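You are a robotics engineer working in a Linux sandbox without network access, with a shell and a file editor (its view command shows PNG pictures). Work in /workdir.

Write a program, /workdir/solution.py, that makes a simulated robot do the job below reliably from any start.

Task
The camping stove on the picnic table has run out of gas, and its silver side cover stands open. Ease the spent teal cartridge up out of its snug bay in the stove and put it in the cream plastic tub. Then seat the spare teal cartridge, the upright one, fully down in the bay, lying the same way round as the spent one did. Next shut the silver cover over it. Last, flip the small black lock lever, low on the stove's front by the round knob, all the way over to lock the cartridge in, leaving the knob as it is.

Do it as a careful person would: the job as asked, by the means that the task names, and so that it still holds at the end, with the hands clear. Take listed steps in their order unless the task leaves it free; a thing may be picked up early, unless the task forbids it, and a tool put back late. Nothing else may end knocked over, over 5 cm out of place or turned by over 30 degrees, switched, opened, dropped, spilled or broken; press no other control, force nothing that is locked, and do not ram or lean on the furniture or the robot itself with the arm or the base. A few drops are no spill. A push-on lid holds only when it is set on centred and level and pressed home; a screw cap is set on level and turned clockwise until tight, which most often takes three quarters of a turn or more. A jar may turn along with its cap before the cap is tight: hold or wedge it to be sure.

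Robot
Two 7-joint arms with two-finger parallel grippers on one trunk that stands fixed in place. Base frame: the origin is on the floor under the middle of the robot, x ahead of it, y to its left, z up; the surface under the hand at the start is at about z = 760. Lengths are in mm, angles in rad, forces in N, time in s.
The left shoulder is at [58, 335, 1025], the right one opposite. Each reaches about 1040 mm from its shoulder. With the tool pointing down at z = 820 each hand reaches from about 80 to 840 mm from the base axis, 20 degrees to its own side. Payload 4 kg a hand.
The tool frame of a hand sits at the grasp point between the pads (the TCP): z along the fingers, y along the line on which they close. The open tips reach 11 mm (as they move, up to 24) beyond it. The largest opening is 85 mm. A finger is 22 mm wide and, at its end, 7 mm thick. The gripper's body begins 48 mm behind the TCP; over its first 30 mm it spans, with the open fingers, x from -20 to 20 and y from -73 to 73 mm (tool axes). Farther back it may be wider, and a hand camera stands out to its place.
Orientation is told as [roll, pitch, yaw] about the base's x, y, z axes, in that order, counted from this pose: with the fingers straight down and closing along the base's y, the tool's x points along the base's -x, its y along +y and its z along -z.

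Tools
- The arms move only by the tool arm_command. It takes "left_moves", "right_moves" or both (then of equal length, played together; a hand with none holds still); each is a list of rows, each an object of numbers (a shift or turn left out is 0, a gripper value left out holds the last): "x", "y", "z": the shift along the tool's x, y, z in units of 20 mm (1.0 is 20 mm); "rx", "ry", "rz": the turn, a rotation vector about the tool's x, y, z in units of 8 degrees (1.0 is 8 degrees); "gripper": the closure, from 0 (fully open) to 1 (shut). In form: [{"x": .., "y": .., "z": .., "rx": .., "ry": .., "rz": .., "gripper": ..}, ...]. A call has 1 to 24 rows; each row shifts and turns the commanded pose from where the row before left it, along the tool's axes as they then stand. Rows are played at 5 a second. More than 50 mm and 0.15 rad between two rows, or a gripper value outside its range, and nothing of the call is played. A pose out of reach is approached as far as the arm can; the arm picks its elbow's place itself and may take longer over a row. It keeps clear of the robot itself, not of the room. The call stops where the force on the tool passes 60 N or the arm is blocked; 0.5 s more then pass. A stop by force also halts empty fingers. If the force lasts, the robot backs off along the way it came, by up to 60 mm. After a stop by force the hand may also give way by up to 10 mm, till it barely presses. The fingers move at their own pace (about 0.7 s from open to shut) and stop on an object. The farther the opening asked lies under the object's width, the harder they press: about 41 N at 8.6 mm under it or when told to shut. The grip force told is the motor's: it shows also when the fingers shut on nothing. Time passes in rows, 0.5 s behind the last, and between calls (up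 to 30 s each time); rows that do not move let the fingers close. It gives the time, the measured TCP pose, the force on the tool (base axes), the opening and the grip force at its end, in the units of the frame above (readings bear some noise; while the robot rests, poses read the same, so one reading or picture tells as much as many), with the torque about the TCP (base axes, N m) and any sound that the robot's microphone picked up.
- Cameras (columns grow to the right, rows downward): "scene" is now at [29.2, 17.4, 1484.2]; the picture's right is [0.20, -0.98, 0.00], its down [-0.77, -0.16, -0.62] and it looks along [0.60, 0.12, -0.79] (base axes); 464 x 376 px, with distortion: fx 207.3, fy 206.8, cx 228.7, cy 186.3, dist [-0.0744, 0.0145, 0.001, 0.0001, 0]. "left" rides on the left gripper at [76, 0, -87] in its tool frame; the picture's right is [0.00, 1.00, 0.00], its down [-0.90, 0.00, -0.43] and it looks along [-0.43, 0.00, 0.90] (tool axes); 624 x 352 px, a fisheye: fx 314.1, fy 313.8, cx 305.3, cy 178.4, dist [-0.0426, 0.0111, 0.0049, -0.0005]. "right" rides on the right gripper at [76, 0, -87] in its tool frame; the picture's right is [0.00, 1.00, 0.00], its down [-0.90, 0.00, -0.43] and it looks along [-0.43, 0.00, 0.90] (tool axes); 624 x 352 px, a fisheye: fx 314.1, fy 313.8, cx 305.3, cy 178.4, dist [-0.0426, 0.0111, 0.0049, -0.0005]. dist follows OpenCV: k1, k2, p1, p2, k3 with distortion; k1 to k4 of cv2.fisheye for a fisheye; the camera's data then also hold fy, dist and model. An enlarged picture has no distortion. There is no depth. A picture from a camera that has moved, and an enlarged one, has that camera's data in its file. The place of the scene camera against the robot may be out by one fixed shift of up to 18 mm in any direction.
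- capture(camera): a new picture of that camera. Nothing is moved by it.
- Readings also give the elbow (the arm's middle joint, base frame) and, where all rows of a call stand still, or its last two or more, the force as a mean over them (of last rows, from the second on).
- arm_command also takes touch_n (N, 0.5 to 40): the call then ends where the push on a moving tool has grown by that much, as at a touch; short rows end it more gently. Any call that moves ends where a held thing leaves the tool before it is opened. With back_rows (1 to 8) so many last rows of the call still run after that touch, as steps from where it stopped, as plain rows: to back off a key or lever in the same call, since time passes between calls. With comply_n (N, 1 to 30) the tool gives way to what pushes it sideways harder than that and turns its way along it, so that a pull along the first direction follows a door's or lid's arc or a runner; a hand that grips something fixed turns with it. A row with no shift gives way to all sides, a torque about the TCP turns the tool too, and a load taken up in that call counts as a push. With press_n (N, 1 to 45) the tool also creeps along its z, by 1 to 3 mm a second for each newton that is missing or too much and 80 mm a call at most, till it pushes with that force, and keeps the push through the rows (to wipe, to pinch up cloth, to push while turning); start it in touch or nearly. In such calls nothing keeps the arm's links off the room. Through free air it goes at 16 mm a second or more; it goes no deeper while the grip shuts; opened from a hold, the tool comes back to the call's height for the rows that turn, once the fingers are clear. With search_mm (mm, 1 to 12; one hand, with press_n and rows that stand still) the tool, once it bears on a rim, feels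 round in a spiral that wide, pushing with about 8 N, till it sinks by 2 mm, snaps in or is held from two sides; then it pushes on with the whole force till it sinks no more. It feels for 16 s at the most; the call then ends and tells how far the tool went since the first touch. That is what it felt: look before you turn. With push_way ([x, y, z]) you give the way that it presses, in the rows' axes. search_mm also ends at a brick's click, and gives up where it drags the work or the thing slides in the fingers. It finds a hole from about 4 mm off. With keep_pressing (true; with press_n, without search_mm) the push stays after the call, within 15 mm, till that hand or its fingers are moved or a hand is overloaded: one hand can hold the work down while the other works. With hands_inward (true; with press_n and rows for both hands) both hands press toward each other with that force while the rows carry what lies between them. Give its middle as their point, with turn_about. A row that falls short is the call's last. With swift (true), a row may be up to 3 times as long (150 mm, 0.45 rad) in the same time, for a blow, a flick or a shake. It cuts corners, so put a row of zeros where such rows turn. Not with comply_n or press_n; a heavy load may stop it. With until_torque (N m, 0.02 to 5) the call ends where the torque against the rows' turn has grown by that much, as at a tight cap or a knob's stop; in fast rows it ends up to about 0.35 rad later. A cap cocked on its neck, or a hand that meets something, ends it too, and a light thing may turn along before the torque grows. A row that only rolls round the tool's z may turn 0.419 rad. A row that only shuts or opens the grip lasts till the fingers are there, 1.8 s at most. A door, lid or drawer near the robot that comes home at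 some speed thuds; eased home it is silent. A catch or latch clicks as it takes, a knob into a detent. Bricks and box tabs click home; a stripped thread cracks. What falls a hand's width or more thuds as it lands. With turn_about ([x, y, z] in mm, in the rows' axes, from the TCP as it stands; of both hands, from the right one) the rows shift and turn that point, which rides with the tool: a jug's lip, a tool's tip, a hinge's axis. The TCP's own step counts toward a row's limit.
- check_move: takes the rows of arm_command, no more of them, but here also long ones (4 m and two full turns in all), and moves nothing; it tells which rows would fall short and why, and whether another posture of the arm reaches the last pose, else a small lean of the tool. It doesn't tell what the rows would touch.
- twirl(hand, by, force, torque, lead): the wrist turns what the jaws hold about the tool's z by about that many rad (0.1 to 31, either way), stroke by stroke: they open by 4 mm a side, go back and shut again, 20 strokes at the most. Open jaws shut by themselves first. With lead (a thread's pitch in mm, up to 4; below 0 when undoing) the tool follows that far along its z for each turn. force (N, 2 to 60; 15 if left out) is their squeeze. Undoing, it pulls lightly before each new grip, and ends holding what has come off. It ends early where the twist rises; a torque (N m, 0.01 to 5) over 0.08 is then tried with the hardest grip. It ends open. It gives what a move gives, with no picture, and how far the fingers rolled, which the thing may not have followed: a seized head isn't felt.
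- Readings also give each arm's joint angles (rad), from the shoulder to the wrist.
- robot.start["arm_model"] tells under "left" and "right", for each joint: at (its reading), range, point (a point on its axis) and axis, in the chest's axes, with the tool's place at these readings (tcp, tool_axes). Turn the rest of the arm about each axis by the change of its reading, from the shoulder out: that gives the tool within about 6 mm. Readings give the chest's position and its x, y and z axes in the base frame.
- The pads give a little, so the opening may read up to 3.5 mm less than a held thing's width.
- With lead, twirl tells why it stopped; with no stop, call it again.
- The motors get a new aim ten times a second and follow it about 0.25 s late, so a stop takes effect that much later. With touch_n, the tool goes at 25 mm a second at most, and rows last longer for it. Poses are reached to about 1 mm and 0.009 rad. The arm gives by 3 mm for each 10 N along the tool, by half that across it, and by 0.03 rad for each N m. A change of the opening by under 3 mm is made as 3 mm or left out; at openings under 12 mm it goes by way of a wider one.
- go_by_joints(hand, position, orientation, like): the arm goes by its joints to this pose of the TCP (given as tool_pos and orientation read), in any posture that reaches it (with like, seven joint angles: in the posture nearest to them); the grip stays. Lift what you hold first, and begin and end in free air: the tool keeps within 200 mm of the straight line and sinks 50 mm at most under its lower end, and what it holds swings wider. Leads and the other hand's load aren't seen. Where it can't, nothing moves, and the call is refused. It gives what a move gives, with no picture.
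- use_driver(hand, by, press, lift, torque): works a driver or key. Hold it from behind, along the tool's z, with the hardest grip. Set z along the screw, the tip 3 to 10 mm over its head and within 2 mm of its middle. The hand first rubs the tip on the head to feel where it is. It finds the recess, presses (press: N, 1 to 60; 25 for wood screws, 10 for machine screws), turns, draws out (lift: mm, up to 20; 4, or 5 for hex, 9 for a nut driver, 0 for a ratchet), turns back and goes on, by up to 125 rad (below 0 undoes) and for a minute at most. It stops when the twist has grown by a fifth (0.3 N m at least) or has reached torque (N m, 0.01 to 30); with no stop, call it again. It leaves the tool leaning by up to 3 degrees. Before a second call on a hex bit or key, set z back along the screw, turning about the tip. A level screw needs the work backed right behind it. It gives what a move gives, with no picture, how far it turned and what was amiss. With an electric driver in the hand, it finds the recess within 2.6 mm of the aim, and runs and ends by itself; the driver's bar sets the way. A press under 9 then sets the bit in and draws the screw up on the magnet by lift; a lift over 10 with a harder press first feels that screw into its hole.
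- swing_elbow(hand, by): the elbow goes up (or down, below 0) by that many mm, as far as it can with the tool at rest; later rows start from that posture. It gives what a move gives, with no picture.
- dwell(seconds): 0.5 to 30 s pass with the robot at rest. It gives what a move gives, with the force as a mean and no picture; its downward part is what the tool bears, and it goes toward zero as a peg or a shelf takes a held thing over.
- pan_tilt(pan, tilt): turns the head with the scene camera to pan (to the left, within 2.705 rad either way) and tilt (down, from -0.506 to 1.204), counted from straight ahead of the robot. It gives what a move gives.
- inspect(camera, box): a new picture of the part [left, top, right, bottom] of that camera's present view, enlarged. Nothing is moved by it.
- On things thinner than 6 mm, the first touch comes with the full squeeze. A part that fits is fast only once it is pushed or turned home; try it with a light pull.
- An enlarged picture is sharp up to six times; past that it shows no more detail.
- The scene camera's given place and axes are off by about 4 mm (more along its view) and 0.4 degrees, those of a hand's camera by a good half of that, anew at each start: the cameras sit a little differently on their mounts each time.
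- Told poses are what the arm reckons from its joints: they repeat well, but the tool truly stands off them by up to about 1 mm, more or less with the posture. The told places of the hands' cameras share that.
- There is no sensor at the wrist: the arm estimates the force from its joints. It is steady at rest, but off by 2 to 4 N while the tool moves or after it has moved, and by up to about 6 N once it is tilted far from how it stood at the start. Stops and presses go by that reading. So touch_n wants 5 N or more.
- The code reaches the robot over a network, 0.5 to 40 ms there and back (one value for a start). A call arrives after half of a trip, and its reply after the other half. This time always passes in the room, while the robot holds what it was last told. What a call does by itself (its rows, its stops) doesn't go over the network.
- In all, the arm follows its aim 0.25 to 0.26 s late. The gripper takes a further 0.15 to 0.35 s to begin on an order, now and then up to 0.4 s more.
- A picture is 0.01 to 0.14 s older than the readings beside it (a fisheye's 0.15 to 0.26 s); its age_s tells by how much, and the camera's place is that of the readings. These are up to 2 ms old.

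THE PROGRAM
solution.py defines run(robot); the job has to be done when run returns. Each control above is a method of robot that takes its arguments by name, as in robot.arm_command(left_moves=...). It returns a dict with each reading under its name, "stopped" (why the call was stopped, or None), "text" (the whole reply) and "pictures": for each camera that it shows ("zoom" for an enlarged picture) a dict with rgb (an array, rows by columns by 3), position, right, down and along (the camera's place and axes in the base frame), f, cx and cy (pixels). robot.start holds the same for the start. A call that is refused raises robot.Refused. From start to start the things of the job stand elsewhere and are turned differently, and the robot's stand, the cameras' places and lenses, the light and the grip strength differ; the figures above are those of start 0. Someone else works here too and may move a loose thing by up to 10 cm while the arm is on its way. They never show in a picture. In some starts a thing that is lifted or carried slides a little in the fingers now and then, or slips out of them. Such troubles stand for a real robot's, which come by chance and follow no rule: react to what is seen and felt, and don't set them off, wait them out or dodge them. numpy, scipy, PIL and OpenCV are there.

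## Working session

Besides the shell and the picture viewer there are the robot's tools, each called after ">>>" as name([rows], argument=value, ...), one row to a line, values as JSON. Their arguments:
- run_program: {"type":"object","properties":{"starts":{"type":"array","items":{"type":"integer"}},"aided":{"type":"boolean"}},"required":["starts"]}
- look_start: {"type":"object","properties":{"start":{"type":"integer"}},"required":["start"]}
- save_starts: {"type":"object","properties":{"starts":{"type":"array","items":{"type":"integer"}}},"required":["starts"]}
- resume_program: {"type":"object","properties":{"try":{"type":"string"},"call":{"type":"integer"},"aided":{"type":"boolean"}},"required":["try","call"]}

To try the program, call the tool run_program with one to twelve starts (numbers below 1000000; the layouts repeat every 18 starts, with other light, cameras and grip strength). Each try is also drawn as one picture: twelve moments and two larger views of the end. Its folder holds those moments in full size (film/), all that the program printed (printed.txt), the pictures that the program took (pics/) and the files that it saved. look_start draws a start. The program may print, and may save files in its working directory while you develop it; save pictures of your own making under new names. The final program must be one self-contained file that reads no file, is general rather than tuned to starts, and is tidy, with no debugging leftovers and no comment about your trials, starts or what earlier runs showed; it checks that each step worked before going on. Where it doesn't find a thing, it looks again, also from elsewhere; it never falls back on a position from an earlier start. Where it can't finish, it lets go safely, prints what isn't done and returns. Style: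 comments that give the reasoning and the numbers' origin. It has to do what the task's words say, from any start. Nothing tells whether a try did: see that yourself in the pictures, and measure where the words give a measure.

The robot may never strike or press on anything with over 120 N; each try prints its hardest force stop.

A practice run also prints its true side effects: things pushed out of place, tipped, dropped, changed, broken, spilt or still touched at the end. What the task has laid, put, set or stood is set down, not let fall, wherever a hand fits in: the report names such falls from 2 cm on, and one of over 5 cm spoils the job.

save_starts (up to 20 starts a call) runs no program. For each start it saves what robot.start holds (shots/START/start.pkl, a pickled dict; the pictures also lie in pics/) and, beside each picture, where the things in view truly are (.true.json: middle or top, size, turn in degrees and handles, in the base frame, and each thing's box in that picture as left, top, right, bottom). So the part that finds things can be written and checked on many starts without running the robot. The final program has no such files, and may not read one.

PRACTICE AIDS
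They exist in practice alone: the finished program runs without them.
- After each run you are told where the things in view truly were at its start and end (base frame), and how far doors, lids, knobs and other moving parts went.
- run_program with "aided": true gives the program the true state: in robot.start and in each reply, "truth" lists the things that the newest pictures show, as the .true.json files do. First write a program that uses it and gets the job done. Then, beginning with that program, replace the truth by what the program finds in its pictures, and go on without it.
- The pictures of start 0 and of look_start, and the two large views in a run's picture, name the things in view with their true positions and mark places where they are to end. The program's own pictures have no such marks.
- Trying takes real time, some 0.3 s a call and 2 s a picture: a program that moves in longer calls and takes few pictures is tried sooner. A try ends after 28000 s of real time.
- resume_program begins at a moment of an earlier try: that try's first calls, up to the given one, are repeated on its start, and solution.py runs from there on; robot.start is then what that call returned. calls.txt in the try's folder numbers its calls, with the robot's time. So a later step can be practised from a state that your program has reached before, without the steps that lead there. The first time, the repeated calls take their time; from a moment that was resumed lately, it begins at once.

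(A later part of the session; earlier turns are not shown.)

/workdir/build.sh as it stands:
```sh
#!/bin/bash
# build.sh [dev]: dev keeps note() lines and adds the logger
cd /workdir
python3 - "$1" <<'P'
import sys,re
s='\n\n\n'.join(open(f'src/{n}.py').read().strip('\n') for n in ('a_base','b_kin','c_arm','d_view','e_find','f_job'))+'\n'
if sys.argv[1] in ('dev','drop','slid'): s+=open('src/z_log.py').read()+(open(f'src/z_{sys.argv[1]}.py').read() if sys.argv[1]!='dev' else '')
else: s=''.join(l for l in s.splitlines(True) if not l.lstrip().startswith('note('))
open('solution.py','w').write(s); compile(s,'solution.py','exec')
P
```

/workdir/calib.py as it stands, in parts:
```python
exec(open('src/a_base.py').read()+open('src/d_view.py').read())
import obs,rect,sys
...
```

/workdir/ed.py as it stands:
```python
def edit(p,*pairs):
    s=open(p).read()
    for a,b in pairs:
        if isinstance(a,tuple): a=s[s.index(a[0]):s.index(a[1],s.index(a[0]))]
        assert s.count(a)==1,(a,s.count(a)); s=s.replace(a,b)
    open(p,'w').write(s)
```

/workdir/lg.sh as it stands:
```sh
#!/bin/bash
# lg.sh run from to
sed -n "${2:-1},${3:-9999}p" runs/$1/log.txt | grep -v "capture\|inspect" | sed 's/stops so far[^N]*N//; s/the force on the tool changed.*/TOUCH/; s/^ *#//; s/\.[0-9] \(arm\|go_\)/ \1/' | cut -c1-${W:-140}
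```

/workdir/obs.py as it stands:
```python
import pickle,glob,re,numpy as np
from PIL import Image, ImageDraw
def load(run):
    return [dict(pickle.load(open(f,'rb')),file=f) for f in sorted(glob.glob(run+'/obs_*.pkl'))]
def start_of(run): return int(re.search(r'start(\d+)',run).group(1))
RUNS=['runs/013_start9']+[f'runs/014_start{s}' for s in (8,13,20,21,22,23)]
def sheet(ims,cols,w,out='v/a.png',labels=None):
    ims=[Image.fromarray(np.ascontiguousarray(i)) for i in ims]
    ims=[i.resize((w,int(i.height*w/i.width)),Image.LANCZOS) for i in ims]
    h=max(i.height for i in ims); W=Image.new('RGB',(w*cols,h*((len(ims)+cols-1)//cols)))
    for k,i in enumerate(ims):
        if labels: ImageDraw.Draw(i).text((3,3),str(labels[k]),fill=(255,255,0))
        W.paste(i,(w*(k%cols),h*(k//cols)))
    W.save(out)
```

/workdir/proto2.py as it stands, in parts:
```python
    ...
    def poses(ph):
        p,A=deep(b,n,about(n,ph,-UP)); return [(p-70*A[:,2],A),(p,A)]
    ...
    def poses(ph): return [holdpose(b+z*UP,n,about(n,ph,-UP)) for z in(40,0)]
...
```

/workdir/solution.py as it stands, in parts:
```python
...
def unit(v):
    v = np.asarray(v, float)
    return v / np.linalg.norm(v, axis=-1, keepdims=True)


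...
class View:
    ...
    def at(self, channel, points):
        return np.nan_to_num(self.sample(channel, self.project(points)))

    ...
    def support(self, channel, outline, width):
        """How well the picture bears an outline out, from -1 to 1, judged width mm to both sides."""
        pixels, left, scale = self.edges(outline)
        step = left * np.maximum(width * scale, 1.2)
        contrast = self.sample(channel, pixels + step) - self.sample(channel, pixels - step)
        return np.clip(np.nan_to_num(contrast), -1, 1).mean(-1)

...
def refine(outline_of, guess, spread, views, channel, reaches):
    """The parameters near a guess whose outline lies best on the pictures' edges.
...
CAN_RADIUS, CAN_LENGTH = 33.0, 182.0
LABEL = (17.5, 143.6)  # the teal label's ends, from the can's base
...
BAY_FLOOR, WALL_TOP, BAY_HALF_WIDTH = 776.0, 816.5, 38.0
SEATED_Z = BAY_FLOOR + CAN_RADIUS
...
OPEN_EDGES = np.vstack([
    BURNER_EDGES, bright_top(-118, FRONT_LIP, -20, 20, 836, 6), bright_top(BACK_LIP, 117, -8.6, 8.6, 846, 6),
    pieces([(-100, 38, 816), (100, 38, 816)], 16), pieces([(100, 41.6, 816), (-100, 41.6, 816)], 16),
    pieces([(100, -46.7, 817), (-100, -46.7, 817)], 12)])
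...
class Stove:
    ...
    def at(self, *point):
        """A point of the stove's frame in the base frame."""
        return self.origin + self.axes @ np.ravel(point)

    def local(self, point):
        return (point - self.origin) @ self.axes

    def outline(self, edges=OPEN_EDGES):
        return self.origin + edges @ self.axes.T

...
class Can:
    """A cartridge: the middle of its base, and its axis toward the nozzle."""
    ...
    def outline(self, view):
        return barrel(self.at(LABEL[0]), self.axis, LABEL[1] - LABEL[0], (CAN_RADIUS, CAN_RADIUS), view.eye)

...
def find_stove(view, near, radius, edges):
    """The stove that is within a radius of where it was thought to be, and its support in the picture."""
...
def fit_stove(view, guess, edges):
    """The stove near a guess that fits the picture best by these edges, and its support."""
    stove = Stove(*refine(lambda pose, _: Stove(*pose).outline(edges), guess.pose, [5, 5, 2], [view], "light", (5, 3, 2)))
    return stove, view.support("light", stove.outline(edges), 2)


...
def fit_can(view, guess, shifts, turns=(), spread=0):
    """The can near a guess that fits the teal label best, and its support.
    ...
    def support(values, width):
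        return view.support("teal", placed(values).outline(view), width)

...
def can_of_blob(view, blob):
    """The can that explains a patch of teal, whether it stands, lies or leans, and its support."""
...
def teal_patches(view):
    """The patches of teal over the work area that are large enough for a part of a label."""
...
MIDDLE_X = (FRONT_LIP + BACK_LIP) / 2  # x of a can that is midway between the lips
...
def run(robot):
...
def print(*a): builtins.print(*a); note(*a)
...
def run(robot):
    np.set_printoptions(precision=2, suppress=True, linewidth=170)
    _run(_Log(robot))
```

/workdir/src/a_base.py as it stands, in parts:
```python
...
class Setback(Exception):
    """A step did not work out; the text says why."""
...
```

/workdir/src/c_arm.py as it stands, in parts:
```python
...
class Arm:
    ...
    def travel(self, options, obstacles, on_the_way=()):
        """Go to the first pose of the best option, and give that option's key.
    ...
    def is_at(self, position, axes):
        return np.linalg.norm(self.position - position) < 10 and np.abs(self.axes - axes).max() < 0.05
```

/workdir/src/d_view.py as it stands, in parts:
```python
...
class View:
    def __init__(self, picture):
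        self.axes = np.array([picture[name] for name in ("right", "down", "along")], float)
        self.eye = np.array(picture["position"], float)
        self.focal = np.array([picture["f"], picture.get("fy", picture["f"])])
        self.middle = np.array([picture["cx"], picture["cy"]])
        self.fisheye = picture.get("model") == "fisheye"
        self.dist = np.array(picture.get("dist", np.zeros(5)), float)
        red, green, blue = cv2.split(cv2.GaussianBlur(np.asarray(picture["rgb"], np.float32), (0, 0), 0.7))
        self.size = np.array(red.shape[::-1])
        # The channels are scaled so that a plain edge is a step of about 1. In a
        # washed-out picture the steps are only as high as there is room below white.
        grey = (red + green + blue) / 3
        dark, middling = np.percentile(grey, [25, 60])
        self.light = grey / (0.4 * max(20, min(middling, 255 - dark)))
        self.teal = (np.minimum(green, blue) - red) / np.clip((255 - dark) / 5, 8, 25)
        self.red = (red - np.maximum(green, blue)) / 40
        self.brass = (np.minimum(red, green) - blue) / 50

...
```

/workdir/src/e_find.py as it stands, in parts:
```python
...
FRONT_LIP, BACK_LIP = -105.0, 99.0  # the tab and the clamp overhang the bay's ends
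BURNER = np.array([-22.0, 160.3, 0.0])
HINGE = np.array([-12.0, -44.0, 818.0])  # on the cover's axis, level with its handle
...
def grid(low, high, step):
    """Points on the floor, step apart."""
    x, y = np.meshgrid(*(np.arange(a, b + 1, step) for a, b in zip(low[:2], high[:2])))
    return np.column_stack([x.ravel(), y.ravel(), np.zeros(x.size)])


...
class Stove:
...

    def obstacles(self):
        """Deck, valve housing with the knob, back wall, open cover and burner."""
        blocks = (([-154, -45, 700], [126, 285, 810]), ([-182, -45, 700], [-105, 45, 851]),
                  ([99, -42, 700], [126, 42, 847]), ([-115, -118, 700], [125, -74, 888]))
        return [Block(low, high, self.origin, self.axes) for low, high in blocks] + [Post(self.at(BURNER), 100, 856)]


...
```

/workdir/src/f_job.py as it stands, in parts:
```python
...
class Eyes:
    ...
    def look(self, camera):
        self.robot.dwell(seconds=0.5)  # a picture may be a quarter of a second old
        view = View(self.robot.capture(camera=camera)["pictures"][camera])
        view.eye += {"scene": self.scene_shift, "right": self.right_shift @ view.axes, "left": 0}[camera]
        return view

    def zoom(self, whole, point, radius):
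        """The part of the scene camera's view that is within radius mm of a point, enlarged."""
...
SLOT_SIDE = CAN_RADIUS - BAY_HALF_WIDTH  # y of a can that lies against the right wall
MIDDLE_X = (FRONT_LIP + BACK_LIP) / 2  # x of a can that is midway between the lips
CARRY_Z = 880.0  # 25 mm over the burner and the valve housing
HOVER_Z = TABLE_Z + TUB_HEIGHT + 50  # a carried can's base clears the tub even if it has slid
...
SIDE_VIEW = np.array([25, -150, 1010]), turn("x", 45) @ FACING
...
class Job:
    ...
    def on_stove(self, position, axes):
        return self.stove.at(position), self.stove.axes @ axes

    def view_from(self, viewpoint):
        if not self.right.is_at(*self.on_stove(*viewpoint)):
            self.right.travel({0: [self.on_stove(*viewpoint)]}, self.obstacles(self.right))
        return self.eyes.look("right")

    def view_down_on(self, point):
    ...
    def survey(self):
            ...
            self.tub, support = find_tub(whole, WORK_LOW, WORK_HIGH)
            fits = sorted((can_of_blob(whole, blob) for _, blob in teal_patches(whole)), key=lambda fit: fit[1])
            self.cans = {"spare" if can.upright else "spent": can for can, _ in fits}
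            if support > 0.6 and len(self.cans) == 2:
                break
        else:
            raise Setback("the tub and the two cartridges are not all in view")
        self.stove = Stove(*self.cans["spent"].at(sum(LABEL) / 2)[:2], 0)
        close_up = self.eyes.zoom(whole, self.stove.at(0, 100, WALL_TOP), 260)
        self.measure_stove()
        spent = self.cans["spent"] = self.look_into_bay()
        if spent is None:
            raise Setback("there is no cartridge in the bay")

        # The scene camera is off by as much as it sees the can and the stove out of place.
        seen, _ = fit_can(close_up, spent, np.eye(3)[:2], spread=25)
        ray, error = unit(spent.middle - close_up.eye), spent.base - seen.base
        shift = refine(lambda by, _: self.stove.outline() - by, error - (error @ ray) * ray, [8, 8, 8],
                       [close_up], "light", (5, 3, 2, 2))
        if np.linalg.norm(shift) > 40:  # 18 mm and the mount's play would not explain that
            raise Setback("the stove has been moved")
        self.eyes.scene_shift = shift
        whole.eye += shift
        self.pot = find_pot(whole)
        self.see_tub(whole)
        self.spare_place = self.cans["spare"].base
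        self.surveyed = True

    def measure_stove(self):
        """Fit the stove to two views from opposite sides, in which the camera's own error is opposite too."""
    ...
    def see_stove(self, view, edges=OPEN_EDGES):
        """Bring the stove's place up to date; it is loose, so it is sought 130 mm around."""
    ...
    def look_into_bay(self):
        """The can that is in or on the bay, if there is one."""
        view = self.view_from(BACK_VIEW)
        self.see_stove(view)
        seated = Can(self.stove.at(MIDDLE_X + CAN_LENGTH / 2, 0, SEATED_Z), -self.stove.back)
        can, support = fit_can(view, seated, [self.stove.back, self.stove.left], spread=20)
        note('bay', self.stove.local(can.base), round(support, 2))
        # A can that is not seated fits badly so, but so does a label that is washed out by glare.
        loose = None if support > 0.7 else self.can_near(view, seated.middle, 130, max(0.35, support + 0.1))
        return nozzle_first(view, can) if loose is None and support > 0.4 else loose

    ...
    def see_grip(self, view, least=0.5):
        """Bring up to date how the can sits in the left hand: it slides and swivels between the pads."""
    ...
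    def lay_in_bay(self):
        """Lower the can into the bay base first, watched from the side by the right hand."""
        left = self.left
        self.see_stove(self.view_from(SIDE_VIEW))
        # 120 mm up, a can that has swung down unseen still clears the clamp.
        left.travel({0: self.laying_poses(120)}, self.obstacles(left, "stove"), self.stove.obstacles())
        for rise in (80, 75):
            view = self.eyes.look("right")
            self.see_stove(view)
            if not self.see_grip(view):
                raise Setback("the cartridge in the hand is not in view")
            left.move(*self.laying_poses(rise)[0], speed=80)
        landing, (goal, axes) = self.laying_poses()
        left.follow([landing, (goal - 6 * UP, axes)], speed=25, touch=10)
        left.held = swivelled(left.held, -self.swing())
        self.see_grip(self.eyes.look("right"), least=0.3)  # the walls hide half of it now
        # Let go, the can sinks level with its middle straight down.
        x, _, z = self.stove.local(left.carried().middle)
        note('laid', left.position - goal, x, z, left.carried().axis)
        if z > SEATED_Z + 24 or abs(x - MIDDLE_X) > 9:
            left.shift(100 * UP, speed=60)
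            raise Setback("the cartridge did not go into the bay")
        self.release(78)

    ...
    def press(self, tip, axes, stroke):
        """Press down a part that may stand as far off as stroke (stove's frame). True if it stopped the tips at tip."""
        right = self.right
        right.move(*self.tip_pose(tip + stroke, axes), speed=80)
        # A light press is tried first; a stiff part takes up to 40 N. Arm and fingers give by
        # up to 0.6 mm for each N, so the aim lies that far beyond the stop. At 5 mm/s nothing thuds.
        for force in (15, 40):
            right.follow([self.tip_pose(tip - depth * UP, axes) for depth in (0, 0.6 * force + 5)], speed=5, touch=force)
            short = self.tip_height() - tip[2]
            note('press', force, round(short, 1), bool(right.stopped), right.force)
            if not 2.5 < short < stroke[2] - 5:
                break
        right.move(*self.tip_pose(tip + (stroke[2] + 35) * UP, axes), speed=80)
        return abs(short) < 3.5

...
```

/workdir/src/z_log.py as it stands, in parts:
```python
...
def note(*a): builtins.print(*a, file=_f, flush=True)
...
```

View /workdir/v/a.png

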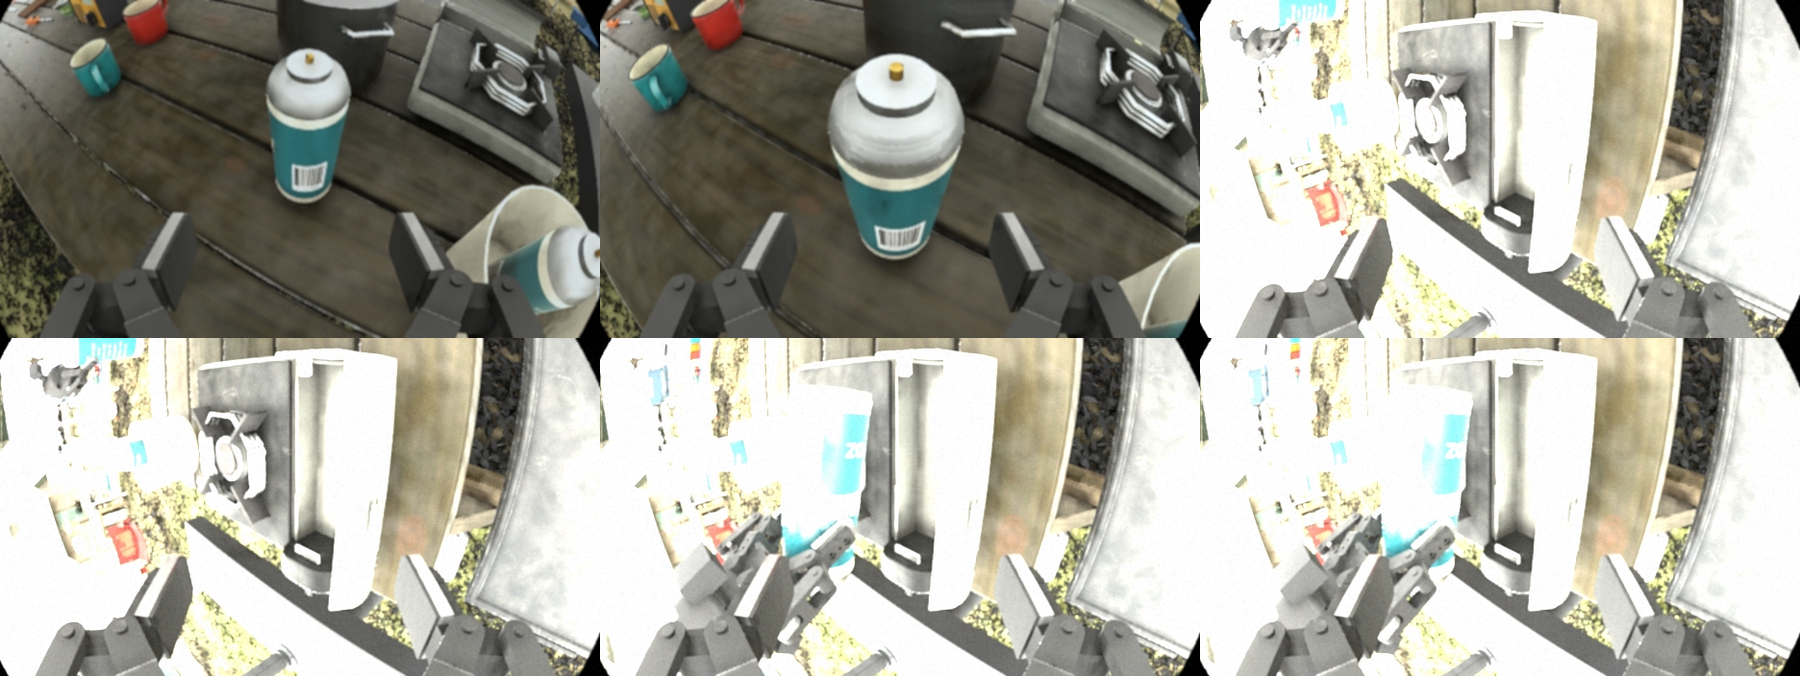

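```bash
cd /workdir && ./build.sh final && cp solution.py sol_f.py && ./build.sh dev && cat > t_cal2.py <<'P'
import obs,glob,pickle,sys,numpy as np
from multiprocessing import Pool
from sol_f import *
np.set_printoptions(precision=1,suppress=True,linewidth=170)
def one(run):
    O=obs.load(run)
    zi=[i for i,o in enumerate(O) if o['kind']=='inspect'][0]
    whole=View(O[zi-1]['pic']); cu=View(O[zi]['pic']); views=[View(o['pic']) for o in O[zi+1:zi+4]]
    fits = sorted((can_of_blob(whole, blob) for _, blob in teal_patches(whole)), key=lambda fit: fit[1])
    cans = {"spare" if can.upright else "spent": can for can, _ in fits}
    st=rough=Stove(*cans["spent"].at(sum(LABEL) / 2)[:2], 0); poses=[]
    for v in views[:2]:
        s,sup=fit_stove(v,st,OPEN_EDGES)
        if sup<0.6: s,sup=max((s,sup),find_stove(v,st,130,OPEN_EDGES),key=lambda f:f[1])
        st=s; poses.append(s.pose)
    fit = refine(lambda values, view: Stove(*values[:3]).outline() - values[3:] @ view.axes,[*np.mean(poses, 0), 0, 0, 0], [5, 5, 2, 3, 3, 3], views[:2], "light", (6, 4, 2, 2))
    st=Stove(*fit[:3]); v=views[2]; v.eye+=fit[3:]@v.axes
    seated = Can(st.at(MIDDLE_X + CAN_LENGTH / 2, 0, SEATED_Z), -st.back)
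    spent,sup=fit_can(v, seated, [st.back, st.left], spread=20)
    seen,_=fit_can(cu, spent, np.eye(3)[:2], spread=25)
    ray, error = unit(spent.middle - cu.eye), spent.base - seen.base
    a=refine(lambda by, _: st.outline() - by, error - (error @ ray) * ray, [8, 8, 8],[cu], "light", (5, 3, 2, 2))
    s2,sup2=find_stove(cu,st,40,OPEN_EDGES)
    ray,error=unit(st.at(0,100,WALL_TOP)-cu.eye), st.at(0,100,0)-s2.at(0,100,0)
    b=refine(lambda by, _: st.outline() - by, error - (error @ ray) * ray, [8, 8, 8],[cu], "light", (5, 3, 2, 2))
    sa,sb=[cu.support('light',st.outline()-x,2) for x in (a,b)]
    cu.eye+=b
    c2,sup3=fit_can(cu, seated, [st.back, st.left], spread=20)
    g=np.asarray(O[zi+1]['pic']['rgb']).mean(-1)
    return f"{run[5:]:13} a{a} b-a{b-a} sup {sa:.2f} {sb:.2f} fs {sup2:.2f} can r{st.local(spent.base)[:2]} z{st.local(c2.base)[:2]} {sup3:.2f} q25 {np.percentile(g,25):.0f}"
runs=['runs/023_start24']+sorted(glob.glob('runs/028_*')+glob.glob('runs/033_*')+glob.glob('runs/034_*'))
with Pool(4) as p:
    for l in p.map(one,runs): print(l)
P
time python3 t_cal2.py 2>&1 | cut -c1-150
```

```text
023_start24   a[  9.5   1.8 -12. ] b-a[-10.7  -0.3  -0.7] sup 0.38 0.76 fs 0.67 can r[106.2  -4.1] z[89.4 -5.2] 0.84 q25 209
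028_start104  a[ -0.7   3.  -14.4] b-a[-0.1  0.   0.1] sup 0.82 0.82 fs 0.51 can r[87.6 -5.1] z[89.8 -5.2] 0.82 q25 86
028_start105  a[  6.7  -0.9 -17.8] b-a[ 0. -0. -0.] sup 0.78 0.78 fs 0.46 can r[87.8 -5.2] z[88.8 -5. ] 0.83 q25 86
028_start106  a[  0.8   5.2 -18.5] b-a[10.4 -0.   0.9] sup 0.79 0.35 fs 0.29 can r[88.  -5.1] z[100.3  -5.2] 0.82 q25 98
028_start107  a[  6.2  -1.5 -11.5] b-a[ 0.1 -0.  -0.2] sup 0.78 0.78 fs 0.68 can r[88.1 -4.8] z[88.8 -5.2] 0.82 q25 110
028_start108  a[ -0.1  -1.4 -16.7] b-a[-0.   0.   0.1] sup 0.78 0.78 fs 0.45 can r[88.5 -5. ] z[90.1 -5. ] 0.81 q25 89
028_start109  a[  8.6  -3.8 -11.5] b-a[-0.1  0.   0.2] sup 0.79 0.80 fs 0.72 can r[87.8 -5. ] z[89.5 -5.4] 0.83 q25 79
028_start110  a[-3.6 -9.1 -3.9] b-a[ 0. -0. -0.] sup 0.80 0.80 fs 0.82 can r[88.2 -4.8] z[89.  -5.4] 0.84 q25 77
028_start111  a[ -4.4  -5.8 -12.2] b-a[-0. -0. -0.] sup 0.85 0.85 fs 0.73 can r[88. -5.] z[88.8 -5.1] 0.84 q25 76
028_start112  a[  0.9  -4.9 -17.6] b-a[0. 0. 0.] sup 0.82 0.82 fs 0.52 can r[88.3 -5. ] z[88.7 -5.2] 0.82 q25 63
028_start113  a[  9.4  -3.5 -14.2] b-a[ 0. -0. -0.] sup 0.80 0.80 fs 0.58 can r[88.2 -4.9] z[88.6 -5.3] 0.81 q25 92
028_start114  a[  3.8  -1.7 -15.4] b-a[0. 0. 0.] sup 0.67 0.67 fs 0.52 can r[87.9 -5. ] z[91.3 -5.4] 0.85 q25 83
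028_start115  a[  1.8   5.7 -18.7] b-a[ 0.1 -0.  -0.1] sup 0.79 0.79 fs 0.40 can r[87.8 -4.9] z[90.1 -5.1] 0.81 q25 73
033_start116  a[ 4.8 -4.2 -6.5] b-a[ 0. -0.  0.] sup 0.80 0.80 fs 0.86 can r[88.4 -5.3] z[89.2 -5.3] 0.82 q25 65
033_start117  a[ 11.8 -11.2 -17.6] b-a[ 0. -0. -0.] sup 0.69 0.69 fs 0.47 can r[87.8 -4.7] z[89.8 -5.4] 0.87 q25 84
033_start118  a[  1.2  -0.7 -15.4] b-a[-0.  0.  0.] sup 0.87 0.87 fs 0.63 can r[87.8 -5.1] z[88.4 -5.3] 0.81 q25 83
033_start119  a[  9.9  -0.3 -17.3] b-a[-5.  -7.7 -6.4] sup 0.82 0.07 fs 0.34 can r[88.2 -5. ] z[ 77.8 -12.2] 0.83 q25 77
033_start120  a[  4.8  -2.7 -10. ] b-a[-0.1 -0.   0.1] sup 0.77 0.77 fs 0.70 can r[87.8 -5.1] z[91.1 -5.1] 0.86 q25 102
033_start121  a[  1.2   3.3 -12. ] b-a[ 0.  -0.  -0.1] sup 0.73 0.73 fs 0.68 can r[88.1 -4.9] z[88.6 -5.2] 0.83 q25 69
033_start122  a[-5.5 -6.8 -9.9] b-a[ 0.  0. -0.] sup 0.81 0.81 fs 0.75 can r[88.  -4.9] z[88.8 -5.2] 0.81 q25 70
033_start123  a[ -5.3   2.1 -16.2] b-a[-0.1  0.   0.1] sup 0.80 0.80 fs 0.54 can r[88.3 -5.2] z[89.6 -5. ] 0.82 q25 80
034_start124  a[ -1.6   1.2 -18.4] b-a[-0.  0. -0.] sup 0.76 0.76 fs 0.36 can r[88.2 -5.1] z[89.4 -5.1] 0.81 q25 99
034_start125  a[  8.7   2.  -12.8] b-a[ 0. -0. -0.] sup 0.70 0.70 fs 0.67 can r[87.6 -5.1] z[90.5 -5.1] 0.83 q25 115
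034_start126  a[ -4.5  -3.6 -14.6] b-a[ 0.2  0.  -0.2] sup 0.76 0.76 fs 0.54 can r[88.6 -5. ] z[90.2 -5.1] 0.84 q25 85
034_start127  a[ 2.2 -8.  -8.8] b-a[ 0.1 -0.  -0. ] sup 0.76 0.76 fs 0.71 can r[88.2 -5.2] z[90.4 -5.2] 0.83 q25 72
034_start128  a[  9.1   3.6 -20.8] b-a[ 0. -0. -0.] sup 0.78 0.78 fs 0.40 can r[87.7 -5. ] z[89.5 -5.6] 0.79 q25 78
034_start129  a[  6.6  -4.8 -14. ] b-a[0. 0. 0.] sup 0.82 0.82 fs 0.62 can r[88.3 -5.1] z[90.2 -5.8] 0.86 q25 79
034_start130  a[  5.3   1.2 -15.5] b-a[ 0.1 -0.  -0.1] sup 0.75 0.75 fs 0.52 can r[87.9 -5.2] z[89.3 -5.4] 0.84 q25 83
034_start131  a[  0.2  -0.7 -21.1] b-a[-11.6  -6.3   2. ] sup 0.76 0.10 fs 0.35 can r[88.1 -5.1] z[ 79.9 -11.9] 0.82 q25 69
034_start132  a[-8.8 -0.3 -7.6] b-a[ 0.  0. -0.] sup 0.80 0.80 fs 0.81 can r[87.9 -4.8] z[88.7 -5.5] 0.84 q25 78
034_start133  a[  7.6   3.3 -12.9] b-a[ 0. -0. -0.] sup 0.80 0.80 fs 0.62 can r[88.  -5.3] z[89.1 -5.2] 0.81 q25 84
034_start134  a[  8.9   5.2 -18.1] b-a[ 0.1 -0.  -0. ] sup 0.79 0.79 fs 0.45 can r[87.9 -4.9] z[89.3 -5.1] 0.84 q25 71
034_start135  a[  3.5  -0.6 -24.6] b-a[-12.2  -6.1   2.9] sup 0.69 0.14 fs 0.28 can r[88.3 -5. ] z[ 79.7 -12.4] 0.85 q25 95
real	0m15.076s
user	0m27.924s
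sys	0m0.929s
```

```bash
cd /workdir && cp -r src src_034 && python3 - <<'P'
from ed import edit
edit('src/d_view.py',
('''        self.light = grey / (0.4''','''        self.washed_out = dark > 170  # in a well lit picture of the table it is 60 to 120
        self.light = grey / (0.4'''))
edit('src/f_job.py',
('''    def view_from(self, viewpoint):
        if not self.right.is_at(*self.on_stove(*viewpoint)):
            self.right.travel({0: [self.on_stove(*viewpoint)]}, self.obstacles(self.right))
        return self.eyes.look("right")
''','''    def go_to(self, viewpoint):
        if not self.right.is_at(*self.on_stove(*viewpoint)):
            self.right.travel({0: [self.on_stove(*viewpoint)]}, self.obstacles(self.right))

    def view_from(self, viewpoint):
        """A near view of the stove, with the right hand left at a viewpoint."""
        self.go_to(viewpoint)
        view = self.eyes.look("right")
        if view.washed_out and self.surveyed:
            # Glare turns the labels white, so the scene camera stands in, with the hand out of its way.
            self.go_to(SIDE_VIEW)
            view = self.stove_close_up(self.eyes.look("scene"))
            self.go_to(viewpoint)
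        return view

    def stove_close_up(self, whole):
        return self.eyes.zoom(whole, self.stove.at(0, 100, WALL_TOP), 260)
'''),
('''        close_up = self.eyes.zoom(whole, self.stove.at(0, 100, WALL_TOP), 260)
        self.measure_stove()
        spent = self.cans["spent"] = self.look_into_bay()
        if spent is None:
            raise Setback("there is no cartridge in the bay")

        # The scene camera is off by as much as it sees the can and the stove out of place.
        seen, _ = fit_can(close_up, spent, np.eye(3)[:2], spread=25)
        ray, error = unit(spent.middle - close_up.eye), spent.base - seen.base
        shift = refine(lambda by, _: self.stove.outline() - by, error - (error @ ray) * ray, [8, 8, 8],
                       [close_up], "light", (5, 3, 2, 2))
        if np.linalg.norm(shift) > 40:  # 18 mm and the mount's play would not explain that
            raise Setback("the stove has been moved")
''','''        close_up = self.stove_close_up(whole)
        self.measure_stove()

        # The scene camera is off by as much as it sees the stove out of place. The can
        # gives first guesses: it lies within 6 mm of the bay's middle.
        spent = self.cans["spent"] = self.stove.seated_can()
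        ray = unit(spent.middle - close_up.eye)
        errors = spent.base - fit_can(close_up, spent, np.eye(3)[:2], spread=25)[0].base + grid([-6, -6], [6, 6], 6)
        shifts = [refine(lambda by, _: self.stove.outline() - by, error - (error @ ray) * ray, [8, 8, 8],
                         [close_up], "light", (5, 3, 2, 2)) for error in errors]
        shift = max(shifts, key=lambda by: close_up.support("light", self.stove.outline() - by, 2))
        note('scene shift', shift, close_up.support("light", self.stove.outline() - shift, 2))
        if np.linalg.norm(shift) > 40:  # 18 mm and the mount's play would not explain that
            raise Setback("the stove has been moved")
'''),
('''        seated = Can(self.stove.at(MIDDLE_X + CAN_LENGTH / 2, 0, SEATED_Z), -self.stove.back)
''','''        seated = self.stove.seated_can()
'''),
('''        # A can that is not seated fits badly so, but so does a label that is washed out by glare.
''','''        # A can that is not seated fits badly so.
'''),
('''MIDDLE_X = (FRONT_LIP + BACK_LIP) / 2  # x of a can that is midway between the lips
''',''),
('''            view = self.eyes.look("right")
            self.see_stove(view)
''','''            view = self.view_from(SIDE_VIEW)
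            self.see_stove(view)
'''),
('''self.see_grip(self.eyes.look("right"), least=0.3)''','''self.see_grip(self.view_from(SIDE_VIEW), least=0.3)'''),
('''so the aim lies that far beyond the stop. At 5 mm/s nothing thuds.''','''so the aim lies that far beyond the stop. It is eased home at 3 mm/s.'''),
('speed=5, touch=force','speed=3, touch=force'),
)
edit('src/e_find.py',
('''BURNER = np.array([-22.0''','''MIDDLE_X = (FRONT_LIP + BACK_LIP) / 2  # x of a can that is midway between them
BURNER = np.array([-22.0'''),
('''    def obstacles(self):
        """Deck''','''    def seated_can(self):
        """A can that lies in the middle of the bay, its nozzle toward the knob."""
        return Can(self.at(MIDDLE_X + CAN_LENGTH / 2, 0, SEATED_Z), -self.back)

    def obstacles(self):
        """Deck'''))
P
grep -n "is_at" -A2 src/c_arm.py | tail -4; ./build.sh dev
```

```text
204:    def is_at(self, position, axes):
205-        return np.linalg.norm(self.position - position) < 10 and np.abs(self.axes - axes).max() < 0.05
```

>>> run_program(starts=[24], aided=true)

```text
start 24: the program ran to its end; ended at 185 s after 118 calls; force stops 1, the hardest at 60 N; side effects: none; picture: runs/035_start24/film.png
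truly, at the start (base frame, mm): butane cartridge middle [504.0, -127.0, 809.0], turned -90.0 degrees; mixing tub middle [433.0, 353.0, 823.0], turned 52.0 degrees; butane cartridge middle [702.0, 325.0, 851.0], turned 94.0 degrees; cartridge bay top [507.0, -122.0, 776.0], turned -90.0 degrees; cartridge cover middle [508.0, -211.0, 847.0], turned to 115.0 degrees (shut 0.0, open 115.0); cartridge lock lever middle [339.0, -83.0, 802.0], turned to 0.0 degrees (shut 0.0, open 50.0); stove knob middle [344.0, -129.0, 816.0], turned to 0.0 degrees (shut 0.0, open 160.0); cartridge clamp middle [622.0, -122.0, 816.0], slid to 0.0 (shut 0.0, open 43.0); butane stove middle [493.0, -2.0, 807.0], turned -90.0 degrees
truly, at the end (base frame, mm): butane cartridge middle [507.0, -122.0, 809.0], turned -89.0 degrees; mixing tub middle [433.0, 353.0, 823.0], turned 52.0 degrees; butane cartridge middle [702.0, 325.0, 851.0], turned 94.0 degrees; cartridge bay top [508.0, -119.0, 776.0], turned -90.0 degrees; cartridge cover middle [510.0, -207.0, 847.0], turned to 115.0 degrees (shut 0.0, open 115.0); cartridge lock lever middle [340.0, -81.0, 802.0], turned to 0.1 degrees (shut 0.0, open 50.0)
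truly, parts that move: cartridge cover turns from 0 (shut) to 115 (open) degrees: 115 at the start, 115 to 115 on the way, 115 at the end; cartridge lock lever turns from 0 (shut) to 50 (open) degrees: 0 at the start, 0 to 0.1 on the way, 0.1 at the end; stove knob turns from 0 (shut) to 160 (open) degrees: 0 at the start, 0 to 0 on the way, 0 at the end; cartridge clamp slides from 0 (shut) to 43 (open) mm: 0 at the start, 0 to 0.1 on the way, 0.1 at the end
Setback: the left arm finds no free way.
Setback: the left arm finds no free way.
Setback: the left arm finds no free way.
Setback: the left arm finds no free way.
Setback: the left arm finds no free way.
Setback: the left arm finds no free way.
Setback: the left arm finds no free way.
Not done: put the spent cartridge in the tub; seat the spare cartridge; shut the cover; flip the lock lever.
```

```bash
cd /workdir && W=170 ./lg.sh 035_start24 1 62; grep -n "60\b.*N\|force on the tool pass" runs/035_start24/log.txt | cut -c1-200
```

```text
1 3 go_ l 330.1 620.0 1150.0 o 0 0 90 F 0.6 -0.4 0.5 gap 85.3 0
     TRUE car[504, -127, 809] y-90 t90 tub[433, 353, 823] y52 t0 car[702, 325, 851] y94 t0 sto[493, -2, 807] y-90 t0
2 6 go_ r 329.9 -620.1 1150.4 o 0 0 -90 F 0.2 -1.5 2.1 gap 85.3 0
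6 11 go_ r 482.9 -130.1 1009.3 o 0 0 0 F -0.4 0.4 1.0 gap 85.3 0
stove [-27.95   8.09  -0.11] 0.56 151
9 18 go_ r 363.8 68.1 1071.5 o 4 6 -84 F -0.3 -0.6 1.5 gap 85.3 0
10 22 go_ r 529.7 -122.7 1009.6 o 0 0 180 F 0.8 1.4 1.6 gap 85.3 0
stove [ 1.23  0.82 -0.1 ] 0.51 151
scene shift [ -1.65   1.66 -12.53] 0.762888830794531
tub [432.08 352.53   0.  ] 1.0
15 28 go_ r 532.1 -271.4 1009.9 o -45 0 180 F 1.6 2.3 2.3 gap 85.3 0
19 33 go_ r 532.3 -121.8 1010.1 o 0 0 -180 F 0.8 -0.5 1.2 gap 85.3 0
stove [ 0.69 -0.    0.33] 0.81 151
bay [ 89.02  -5.31 809.  ] 0.83
located spent [ 526.85 -126.62  809.  ] [ 1.    0.01 -0.  ]
20 34 arm r 523.2 -124.4 874.1 o 5 0 -180 F -0.1 -0.3 0.5 gap 85.3 0
21 36 arm r 523.2 -124.3 839.2 o 5 0 -180 F -1.3 0.8 0.8 gap 85.3 0
22 37 arm r 523.2 -124.3 839.1 o 5 0 -180 F -1.2 0.8 0.8 gap 69.1 0
23 39 arm r 523.9 -124.9 830.1 o 5 0 -180 F -1.1 -2.5 2.6 gap 69.1 0   the force on the tool passed its limit at 60 N (the readings are from
pinch 0 [ 0.06 -0.38  0.44]
24 41 arm r 523.8 -123.4 831.2 o 4 0 -180 F -2.0 -0.6 4.7 gap 64.0 41 
     TRUE car[504, -125, 809] y-90 t90 in r[-20, 0, 22]
25 42 arm r 523.5 -124.0 829.9 o 5 0 -180 F 0.6 -1.6 1.3 gap 85.6 0 
     TRUE sto[493, -1, 807] y-90 t0
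Setback: the left arm finds no free way.
26 44 arm r 523.4 -117.3 910.0 o 5 0 -180 F 1.2 -0.9 1.2 gap 85.3 0 
27 45 go_ r 533.3 -121.3 1010.7 o 0 0 -180 F 0.6 -0.5 0.7 gap 85.3 0 
30 50 go_ r 533.5 -271.0 1010.2 o -45 0 -180 F 2.5 0.3 1.9 gap 85.3 0 
34 55 go_ r 532.7 -121.4 1010.5 o 0 0 -180 F -0.9 -0.2 1.1 gap 85.3 0 
stove [0.27 0.39 0.12] 0.81 151
bay [ 89.22  -5.5  809.  ] 0.83
located spent [ 527.33 -126.38  809.  ] [ 1.    0.01 -0.  ]
35 56 arm r 524.7 -124.7 873.7 o 5 0 -180 F -1.2 -1.6 2.0 gap 85.3 0 
36 58 arm r 524.2 -124.6 838.5 o 5 0 -180 F 0.5 -1.4 1.5 gap 85.3 0 
37 59 arm r 524.2 -124.6 838.6 o 5 0 -180 F 0.5 -1.4 1.5 gap 69.1 0 
38 61 arm r 524.6 -123.1 829.4 o 4 0 -179 F -1.2 -0.6 10.6 gap 70.5 3 
     TRUE car[504, -126, 809] y-90 t90
pinch 0 [ 0.29  1.   -0.26]
39 63 arm r 525.2 -122.2 831.3 o 4 0 -179 F -3.6 -0.9 14.3 gap 64.0 41 
     TRUE car[505, -124, 809] y-89 t90 in r[-20, 0, 22]
40 65 arm r 525.2 -122.7 831.4 o 4 0 -180 F 0.7 -0.2 -0.2 gap 85.3 0 
Setback: the left arm finds no free way.
41 67 arm r 524.0 -117.3 904.6 o 5 0 -179 F -0.7 -0.5 0.0 gap 85.3 0 
42 68 go_ r 533.5 -121.2 1010.4 o 0 0 -180 F 1.2 -0.1 0.4 gap 85.3 0 
45 73 go_ r 534.8 -270.4 1010.0 o -45 0 -180 F 1.5 2.0 2.3 gap 85.3 0 
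49 78 go_ r 533.6 -120.7 1010.3 o 0 0 -179 F -0.1 0.9 1.2 gap 85.3 0 
stove [0.03 0.48 0.11] 0.81 151
bay [ 89.19  -2.89 809.  ] 0.81
located spent [ 527.31 -123.26  809.  ] [ 1.    0.01 -0.  ]
26:  #23 39.7 arm r 523.9 -124.9 830.1 o 5 0 -180 F -1.1 -2.5 2.6 gap 69.1 0 stops so far: 1, the hardest at 60 N  the force on the tool passed its limit at 60 N (the readings are from
28:  #24 41.5 arm r 523.8 -123.4 831.2 o 4 0 -180 F -2.0 -0.6 4.7 gap 64.0 41 stops so far: 1, the hardest at 60 N
30:  #25 42.6 arm r 523.5 -124.0 829.9 o 5 0 -180 F 0.6 -1.6 1.3 gap 85.6 0 stops so far: 1, the hardest at 60 N
33:  #26 44.3 arm r 523.4 -117.3 910.0 o 5 0 -180 F 1.2 -0.9 1.2 gap 85.3 0 stops so far: 1, the hardest at 60 N
34:  #27 45.9 go_ r 533.3 -121.3 1010.7 o 0 0 -180 F 0.6 -0.5 0.7 gap 85.3 0 stops so far: 1, the hardest at 60 N
36:  #30 50.6 go_ r 533.5 -271.0 1010.2 o -45 0 -180 F 2.5 0.3 1.9 gap 85.3 0 stops so far: 1, the hardest at 60 N
39:  #34 55.3 go_ r 532.7 -121.4 1010.5 o 0 0 -180 F -0.9 -0.2 1.1 gap 85.3 0 stops so far: 1, the hardest at 60 N
43:  #35 56.8 arm r 524.7 -124.7 873.7 o 5 0 -180 F -1.2 -1.6 2.0 gap 85.3 0 stops so far: 1, the hardest at 60 N
44:  #36 58.7 arm r 524.2 -124.6 838.5 o 5 0 -180 F 0.5 -1.4 1.5 gap 85.3 0 stops so far: 1, the hardest at 60 N
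45:  #37 59.9 arm r 524.2 -124.6 838.6 o 5 0 -180 F 0.5 -1.4 1.5 gap 69.1 0 stops so far: 1, the hardest at 60 N
46:  #38 61.8 arm r 524.6 -123.1 829.4 o 4 0 -179 F -1.2 -0.6 10.6 gap 70.5 3 stops so far: 1, the hardest at 60 N
49:  #39 63.3 arm r 525.2 -122.2 831.3 o 4 0 -179 F -3.6 -0.9 14.3 gap 64.0 41 stops so far: 1, the hardest at 60 N
51:  #40 65.3 arm r 525.2 -122.7 831.4 o 4 0 -180 F 0.7 -0.2 -0.2 gap 85.3 0 stops so far: 1, the hardest at 60 N
53:  #41 67.0 arm r 524.0 -117.3 904.6 o 5 0 -179 F -0.7 -0.5 0.0 gap 85.3 0 stops so far: 1, the hardest at 60 N
54:  #42 68.6 go_ r 533.5 -121.2 1010.4 o 0 0 -180 F 1.2 -0.1 0.4 gap 85.3 0 stops so far: 1, the hardest at 60 N
56:  #45 73.3 go_ r 534.8 -270.4 1010.0 o -45 0 -180 F 1.5 2.0 2.3 gap 85.3 0 stops so far: 1, the hardest at 60 N
59:  #49 78.0 go_ r 533.6 -120.7 1010.3 o 0 0 -179 F -0.1 0.9 1.2 gap 85.3 0 stops so far: 1, the hardest at 60 N
63:  #50 79.5 arm r 524.0 -123.8 874.3 o 5 0 -180 F -0.6 -0.5 0.6 gap 85.3 0 stops so far: 1, the hardest at 60 N
64:  #51 81.5 arm r 523.6 -124.4 839.4 o 5 0 -180 F -0.5 -1.3 0.7 gap 85.3 0 stops so far: 1, the hardest at 60 N
65:  #52 82.8 arm r 523.5 -124.4 839.4 o 5 0 -180 F -0.5 -1.3 0.7 gap 69.1 0 stops so far: 1, the hardest at 60 N
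66:  #53 84.7 arm r 524.1 -122.4 829.4 o 4 0 -179 F -3.1 -1.2 8.9 gap 69.9 2 stops so far: 1, the hardest at 60 N
68:  #54 86.8 arm r 524.7 -122.4 831.4 o 4 0 -179 F -2.0 -0.7 13.0 gap 64.0 41 stops so far: 1, the hardest at 60 N
69:  #55 88.3 arm r 525.0 -122.6 831.2 o 4 0 -179 F -1.3 -0.6 1.9 gap 85.3 0 stops so far: 1, the hardest at 60 N
71:  #56 90.0 arm r 523.1 -117.2 904.1 o 5 0 -180 F -0.7 0.0 0.8 gap 85.3 0 stops so far: 1, the hardest at 60 N
72:  #57 91.7 go_ r 533.1 -120.0 1010.5 o 0 0 -179 F 1.5 0.6 0.6 gap 85.3 0 stops so far: 1, the hardest at 60 N
74:  #60 96.4 go_ r 534.8 -270.3 1009.8 o -45 0 -179 F 1.0 0.8 2.5 gap 85.3 0 stops so far: 1, the hardest at 60 N
77:  #64 101.2 go_ r 532.8 -119.9 1010.0 o 0 0 -179 F -0.8 -0.7 0.2 gap 85.3 0 stops so far: 1, the hardest at 60 N
81:  #65 102.7 arm r 525.4 -123.7 874.5 o 5 0 -180 F -0.3 0.6 1.9 gap 85.3 0 stops so far: 1, the hardest at 60 N
82:  #66 104.6 arm r 525.1 -123.7 840.0 o 5 0 -180 F -0.1 -0.3 0.4 gap 85.3 0 stops so far: 1, the hardest at 60 N
83:  #67 105.7 arm r 525.1 -123.7 840.0 o 5 0 -180 F -0.2 -0.3 0.4 gap 69.1 0 stops so far: 1, the hardest at 60 N
84:  #68 107.7 arm r 525.3 -122.2 829.1 o 4 0 -179 F -1.3 -0.2 8.4 gap 69.9 2 stops so far: 1, the hardest at 60 N
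86:  #69 109.3 arm r 525.8 -121.8 831.3 o 5 0 -179 F -2.4 -0.2 11.8 gap 64.0 41 stops so far: 1, the hardest at 60 N
88:  #70 111.0 arm r 525.9 -122.0 831.3 o 5 0 -179 F 0.0 0.0 0.4 gap 85.3 0 stops so far: 1, the hardest at 60 N
91:  #71 112.6 arm r 525.3 -116.6 905.4 o 5 0 -179 F -0.4 -0.8 0.5 gap 85.3 0 stops so far: 1, the hardest at 60 N
92:  #72 114.1 go_ r 533.1 -120.1 1010.8 o 0 0 -179 F 0.0 -0.7 0.7 gap 85.3 0 stops so far: 1, the hardest at 60 N
94:  #75 118.8 go_ r 534.8 -269.5 1009.8 o -45 0 -179 F 0.8 0.7 2.1 gap 85.3 0 stops so far: 1, the hardest at 60 N
97:  #79 123.6 go_ r 533.2 -119.4 1010.2 o 0 0 -179 F 0.8 0.1 2.0 gap 85.3 0 stops so far: 1, the hardest at 60 N
101:  #80 125.0 arm r 524.9 -123.2 873.7 o 5 0 -180 F -0.4 -0.2 0.3 gap 85.3 0 stops so far: 1, the hardest at 60 N
102:  #81 127.0 arm r 525.1 -122.9 838.8 o 5 0 -180 F -0.3 -1.7 1.7 gap 85.3 0 stops so far: 1, the hardest at 60 N
103:  #82 128.1 arm r 525.1 -122.9 838.8 o 5 0 -180 F -0.4 -1.8 1.7 gap 69.1 0 stops so far: 1, the hardest at 60 N
104:  #83 130.0 arm r 525.9 -121.5 829.5 o 4 0 -179 F -2.3 -2.0 10.5 gap 69.9 2 stops so far: 1, the hardest at 60 N
106:  #84 131.5 arm r 525.9 -120.7 831.6 o 4 0 -179 F -3.5 0.1 12.3 gap 64.0 42 stops so far: 1, the hardest at 60 N
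108:  #85 133.2 arm r 525.9 -121.0 831.6 o 4 0 -179 F -0.6 -1.1 1.8 gap 85.3 0 stops so far: 1, the hardest at 60 N
111:  #86 134.7 arm r 524.5 -116.5 904.5 o 5 0 -179 F 0.0 -0.1 0.9 gap 85.3 0 stops so far: 1, the hardest at 60 N
112:  #87 136.2 go_ r 533.5 -119.4 1010.5 o 0 0 -179 F -1.1 1.1 1.3 gap 85.3 0 stops so far: 1, the hardest at 60 N
114:  #90 140.9 go_ r 534.8 -269.7 1010.1 o -45 0 -179 F 2.1 2.2 1.4 gap 85.3 0 stops so far: 1, the hardest at 60 N
117:  #94 145.6 go_ r 533.8 -119.5 1010.0 o 0 0 -179 F 0.3 -0.6 0.8 gap 85.3 0 stops so far: 1, the hardest at 60 N
121:  #95 147.1 arm r 524.9 -122.9 874.9 o 5 0 -180 F -0.2 -0.3 1.3 gap 85.3 0 stops so far: 1, the hardest at 60 N
122:  #96 149.0 arm r 525.0 -122.6 839.0 o 5 0 -179 F 0.3 -0.2 1.0 gap 85.3 0 stops so far: 1, the hardest at 60 N
123:  #97 150.2 arm r 524.9 -122.6 839.1 o 5 0 -179 F 0.3 -0.2 1.0 gap 69.1 0 stops so far: 1, the hardest at 60 N
124:  #98 152.1 arm r 525.0 -120.8 829.4 o 5 0 -179 F -2.9 -0.5 9.8 gap 69.9 1 stops so far: 1, the hardest at 60 N
126:  #99 153.4 arm r 525.8 -120.5 831.5 o 5 0 -179 F -2.5 1.3 11.3 gap 64.0 42 stops so far: 1, the hardest at 60 N
127:  #100 155.2 arm r 525.7 -120.8 831.6 o 5 0 -179 F -0.7 -1.4 1.7 gap 85.3 0 stops so far: 1, the hardest at 60 N
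130:  #101 156.9 arm r 525.0 -115.0 905.2 o 5 0 -180 F 0.1 -0.6 1.4 gap 85.3 0 stops so far: 1, the hardest at 60 N
131:  #102 158.4 go_ r 533.6 -118.3 1010.8 o 0 0 -180 F 1.0 0.1 1.8 gap 85.3 0 stops so far: 1, the hardest at 60 N
133:  #105 163.2 go_ r 535.6 -268.7 1009.8 o -45 0 -179 F 1.0 0.0 3.0 gap 85.3 0 stops so far: 1, the hardest at 60 N
136:  #109 167.9 go_ r 533.7 -118.5 1010.2 o 0 0 -179 F -0.4 0.2 0.1 gap 85.3 0 stops so far: 1, the hardest at 60 N
140:  #110 169.6 arm r 526.2 -121.9 874.4 o 5 0 -180 F 0.5 -0.4 0.6 gap 85.3 0 stops so far: 1, the hardest at 60 N
141:  #111 171.5 arm r 526.1 -122.2 839.5 o 5 0 -180 F -0.2 0.4 2.9 gap 85.3 0 stops so far: 1, the hardest at 60 N
142:  #112 172.8 arm r 526.1 -122.2 839.5 o 5 0 -180 F -0.3 0.4 2.8 gap 69.1 0 stops so far: 1, the hardest at 60 N
143:  #113 174.8 arm r 526.3 -120.2 829.4 o 5 0 -179 F -4.8 -0.1 8.8 gap 69.9 2 stops so far: 1, the hardest at 60 N
145:  #114 176.3 arm r 527.4 -121.0 831.4 o 4 0 -179 F -3.1 0.0 12.7 gap 64.0 41 stops so far: 1, the hardest at 60 N
146:  #115 177.8 arm r 527.3 -121.1 831.4 o 5 0 -179 F -1.7 -0.3 2.1 gap 85.3 0 stops so far: 1, the hardest at 60 N
148:  #116 179.4 arm r 525.6 -114.7 904.7 o 5 0 -179 F -0.6 0.4 0.6 gap 85.3 0 stops so far: 1, the hardest at 60 N
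149:  #117 180.9 arm r 526.1 -107.9 984.0 o 5 0 -179 F 0.3 -0.1 0.3 gap 85.3 0 stops so far: 1, the hardest at 60 N
150:  #118 185.2 go_ r 329.5 -619.9 1149.9 o 0 0 120 F 0.8 1.0 1.7 gap 85.3 0 stops so far: 1, the hardest at 60 N
```

```bash
cd /workdir && grep -c "passed its limit" runs/02[5-9]_*/log.txt runs/03[0-4]_*/log.txt | grep -v ":0"; grep -h "passed its limit" runs/02[5-9]_*/log.txt runs/03[0-4]_*/log.txt | cut -c1-110; sed -n 26p runs/035_start24/log.txt; grep -h "^bay" runs/028_*/log.txt runs/03[34]_*/log.txt | awk '{print $0}' | tr -d '[]' | awk '$5>0.5{print int($2)}' | sort -n | uniq -c | tr '\n' ';'; grep -n "^ *23\b" runs/035_start24/calls.txt
```

```text
  #23 39.7 arm r 523.9 -124.9 830.1 o 5 0 -180 F -1.1 -2.5 2.6 gap 69.1 0 stops so far: 1, the hardest at 60 N  the force on the tool passed its limit at 60 N (the readings are from
      1 85;      2 86;     35 87;     47 88;      7 89;      3 90;23:23 39.7 s arm_command
```

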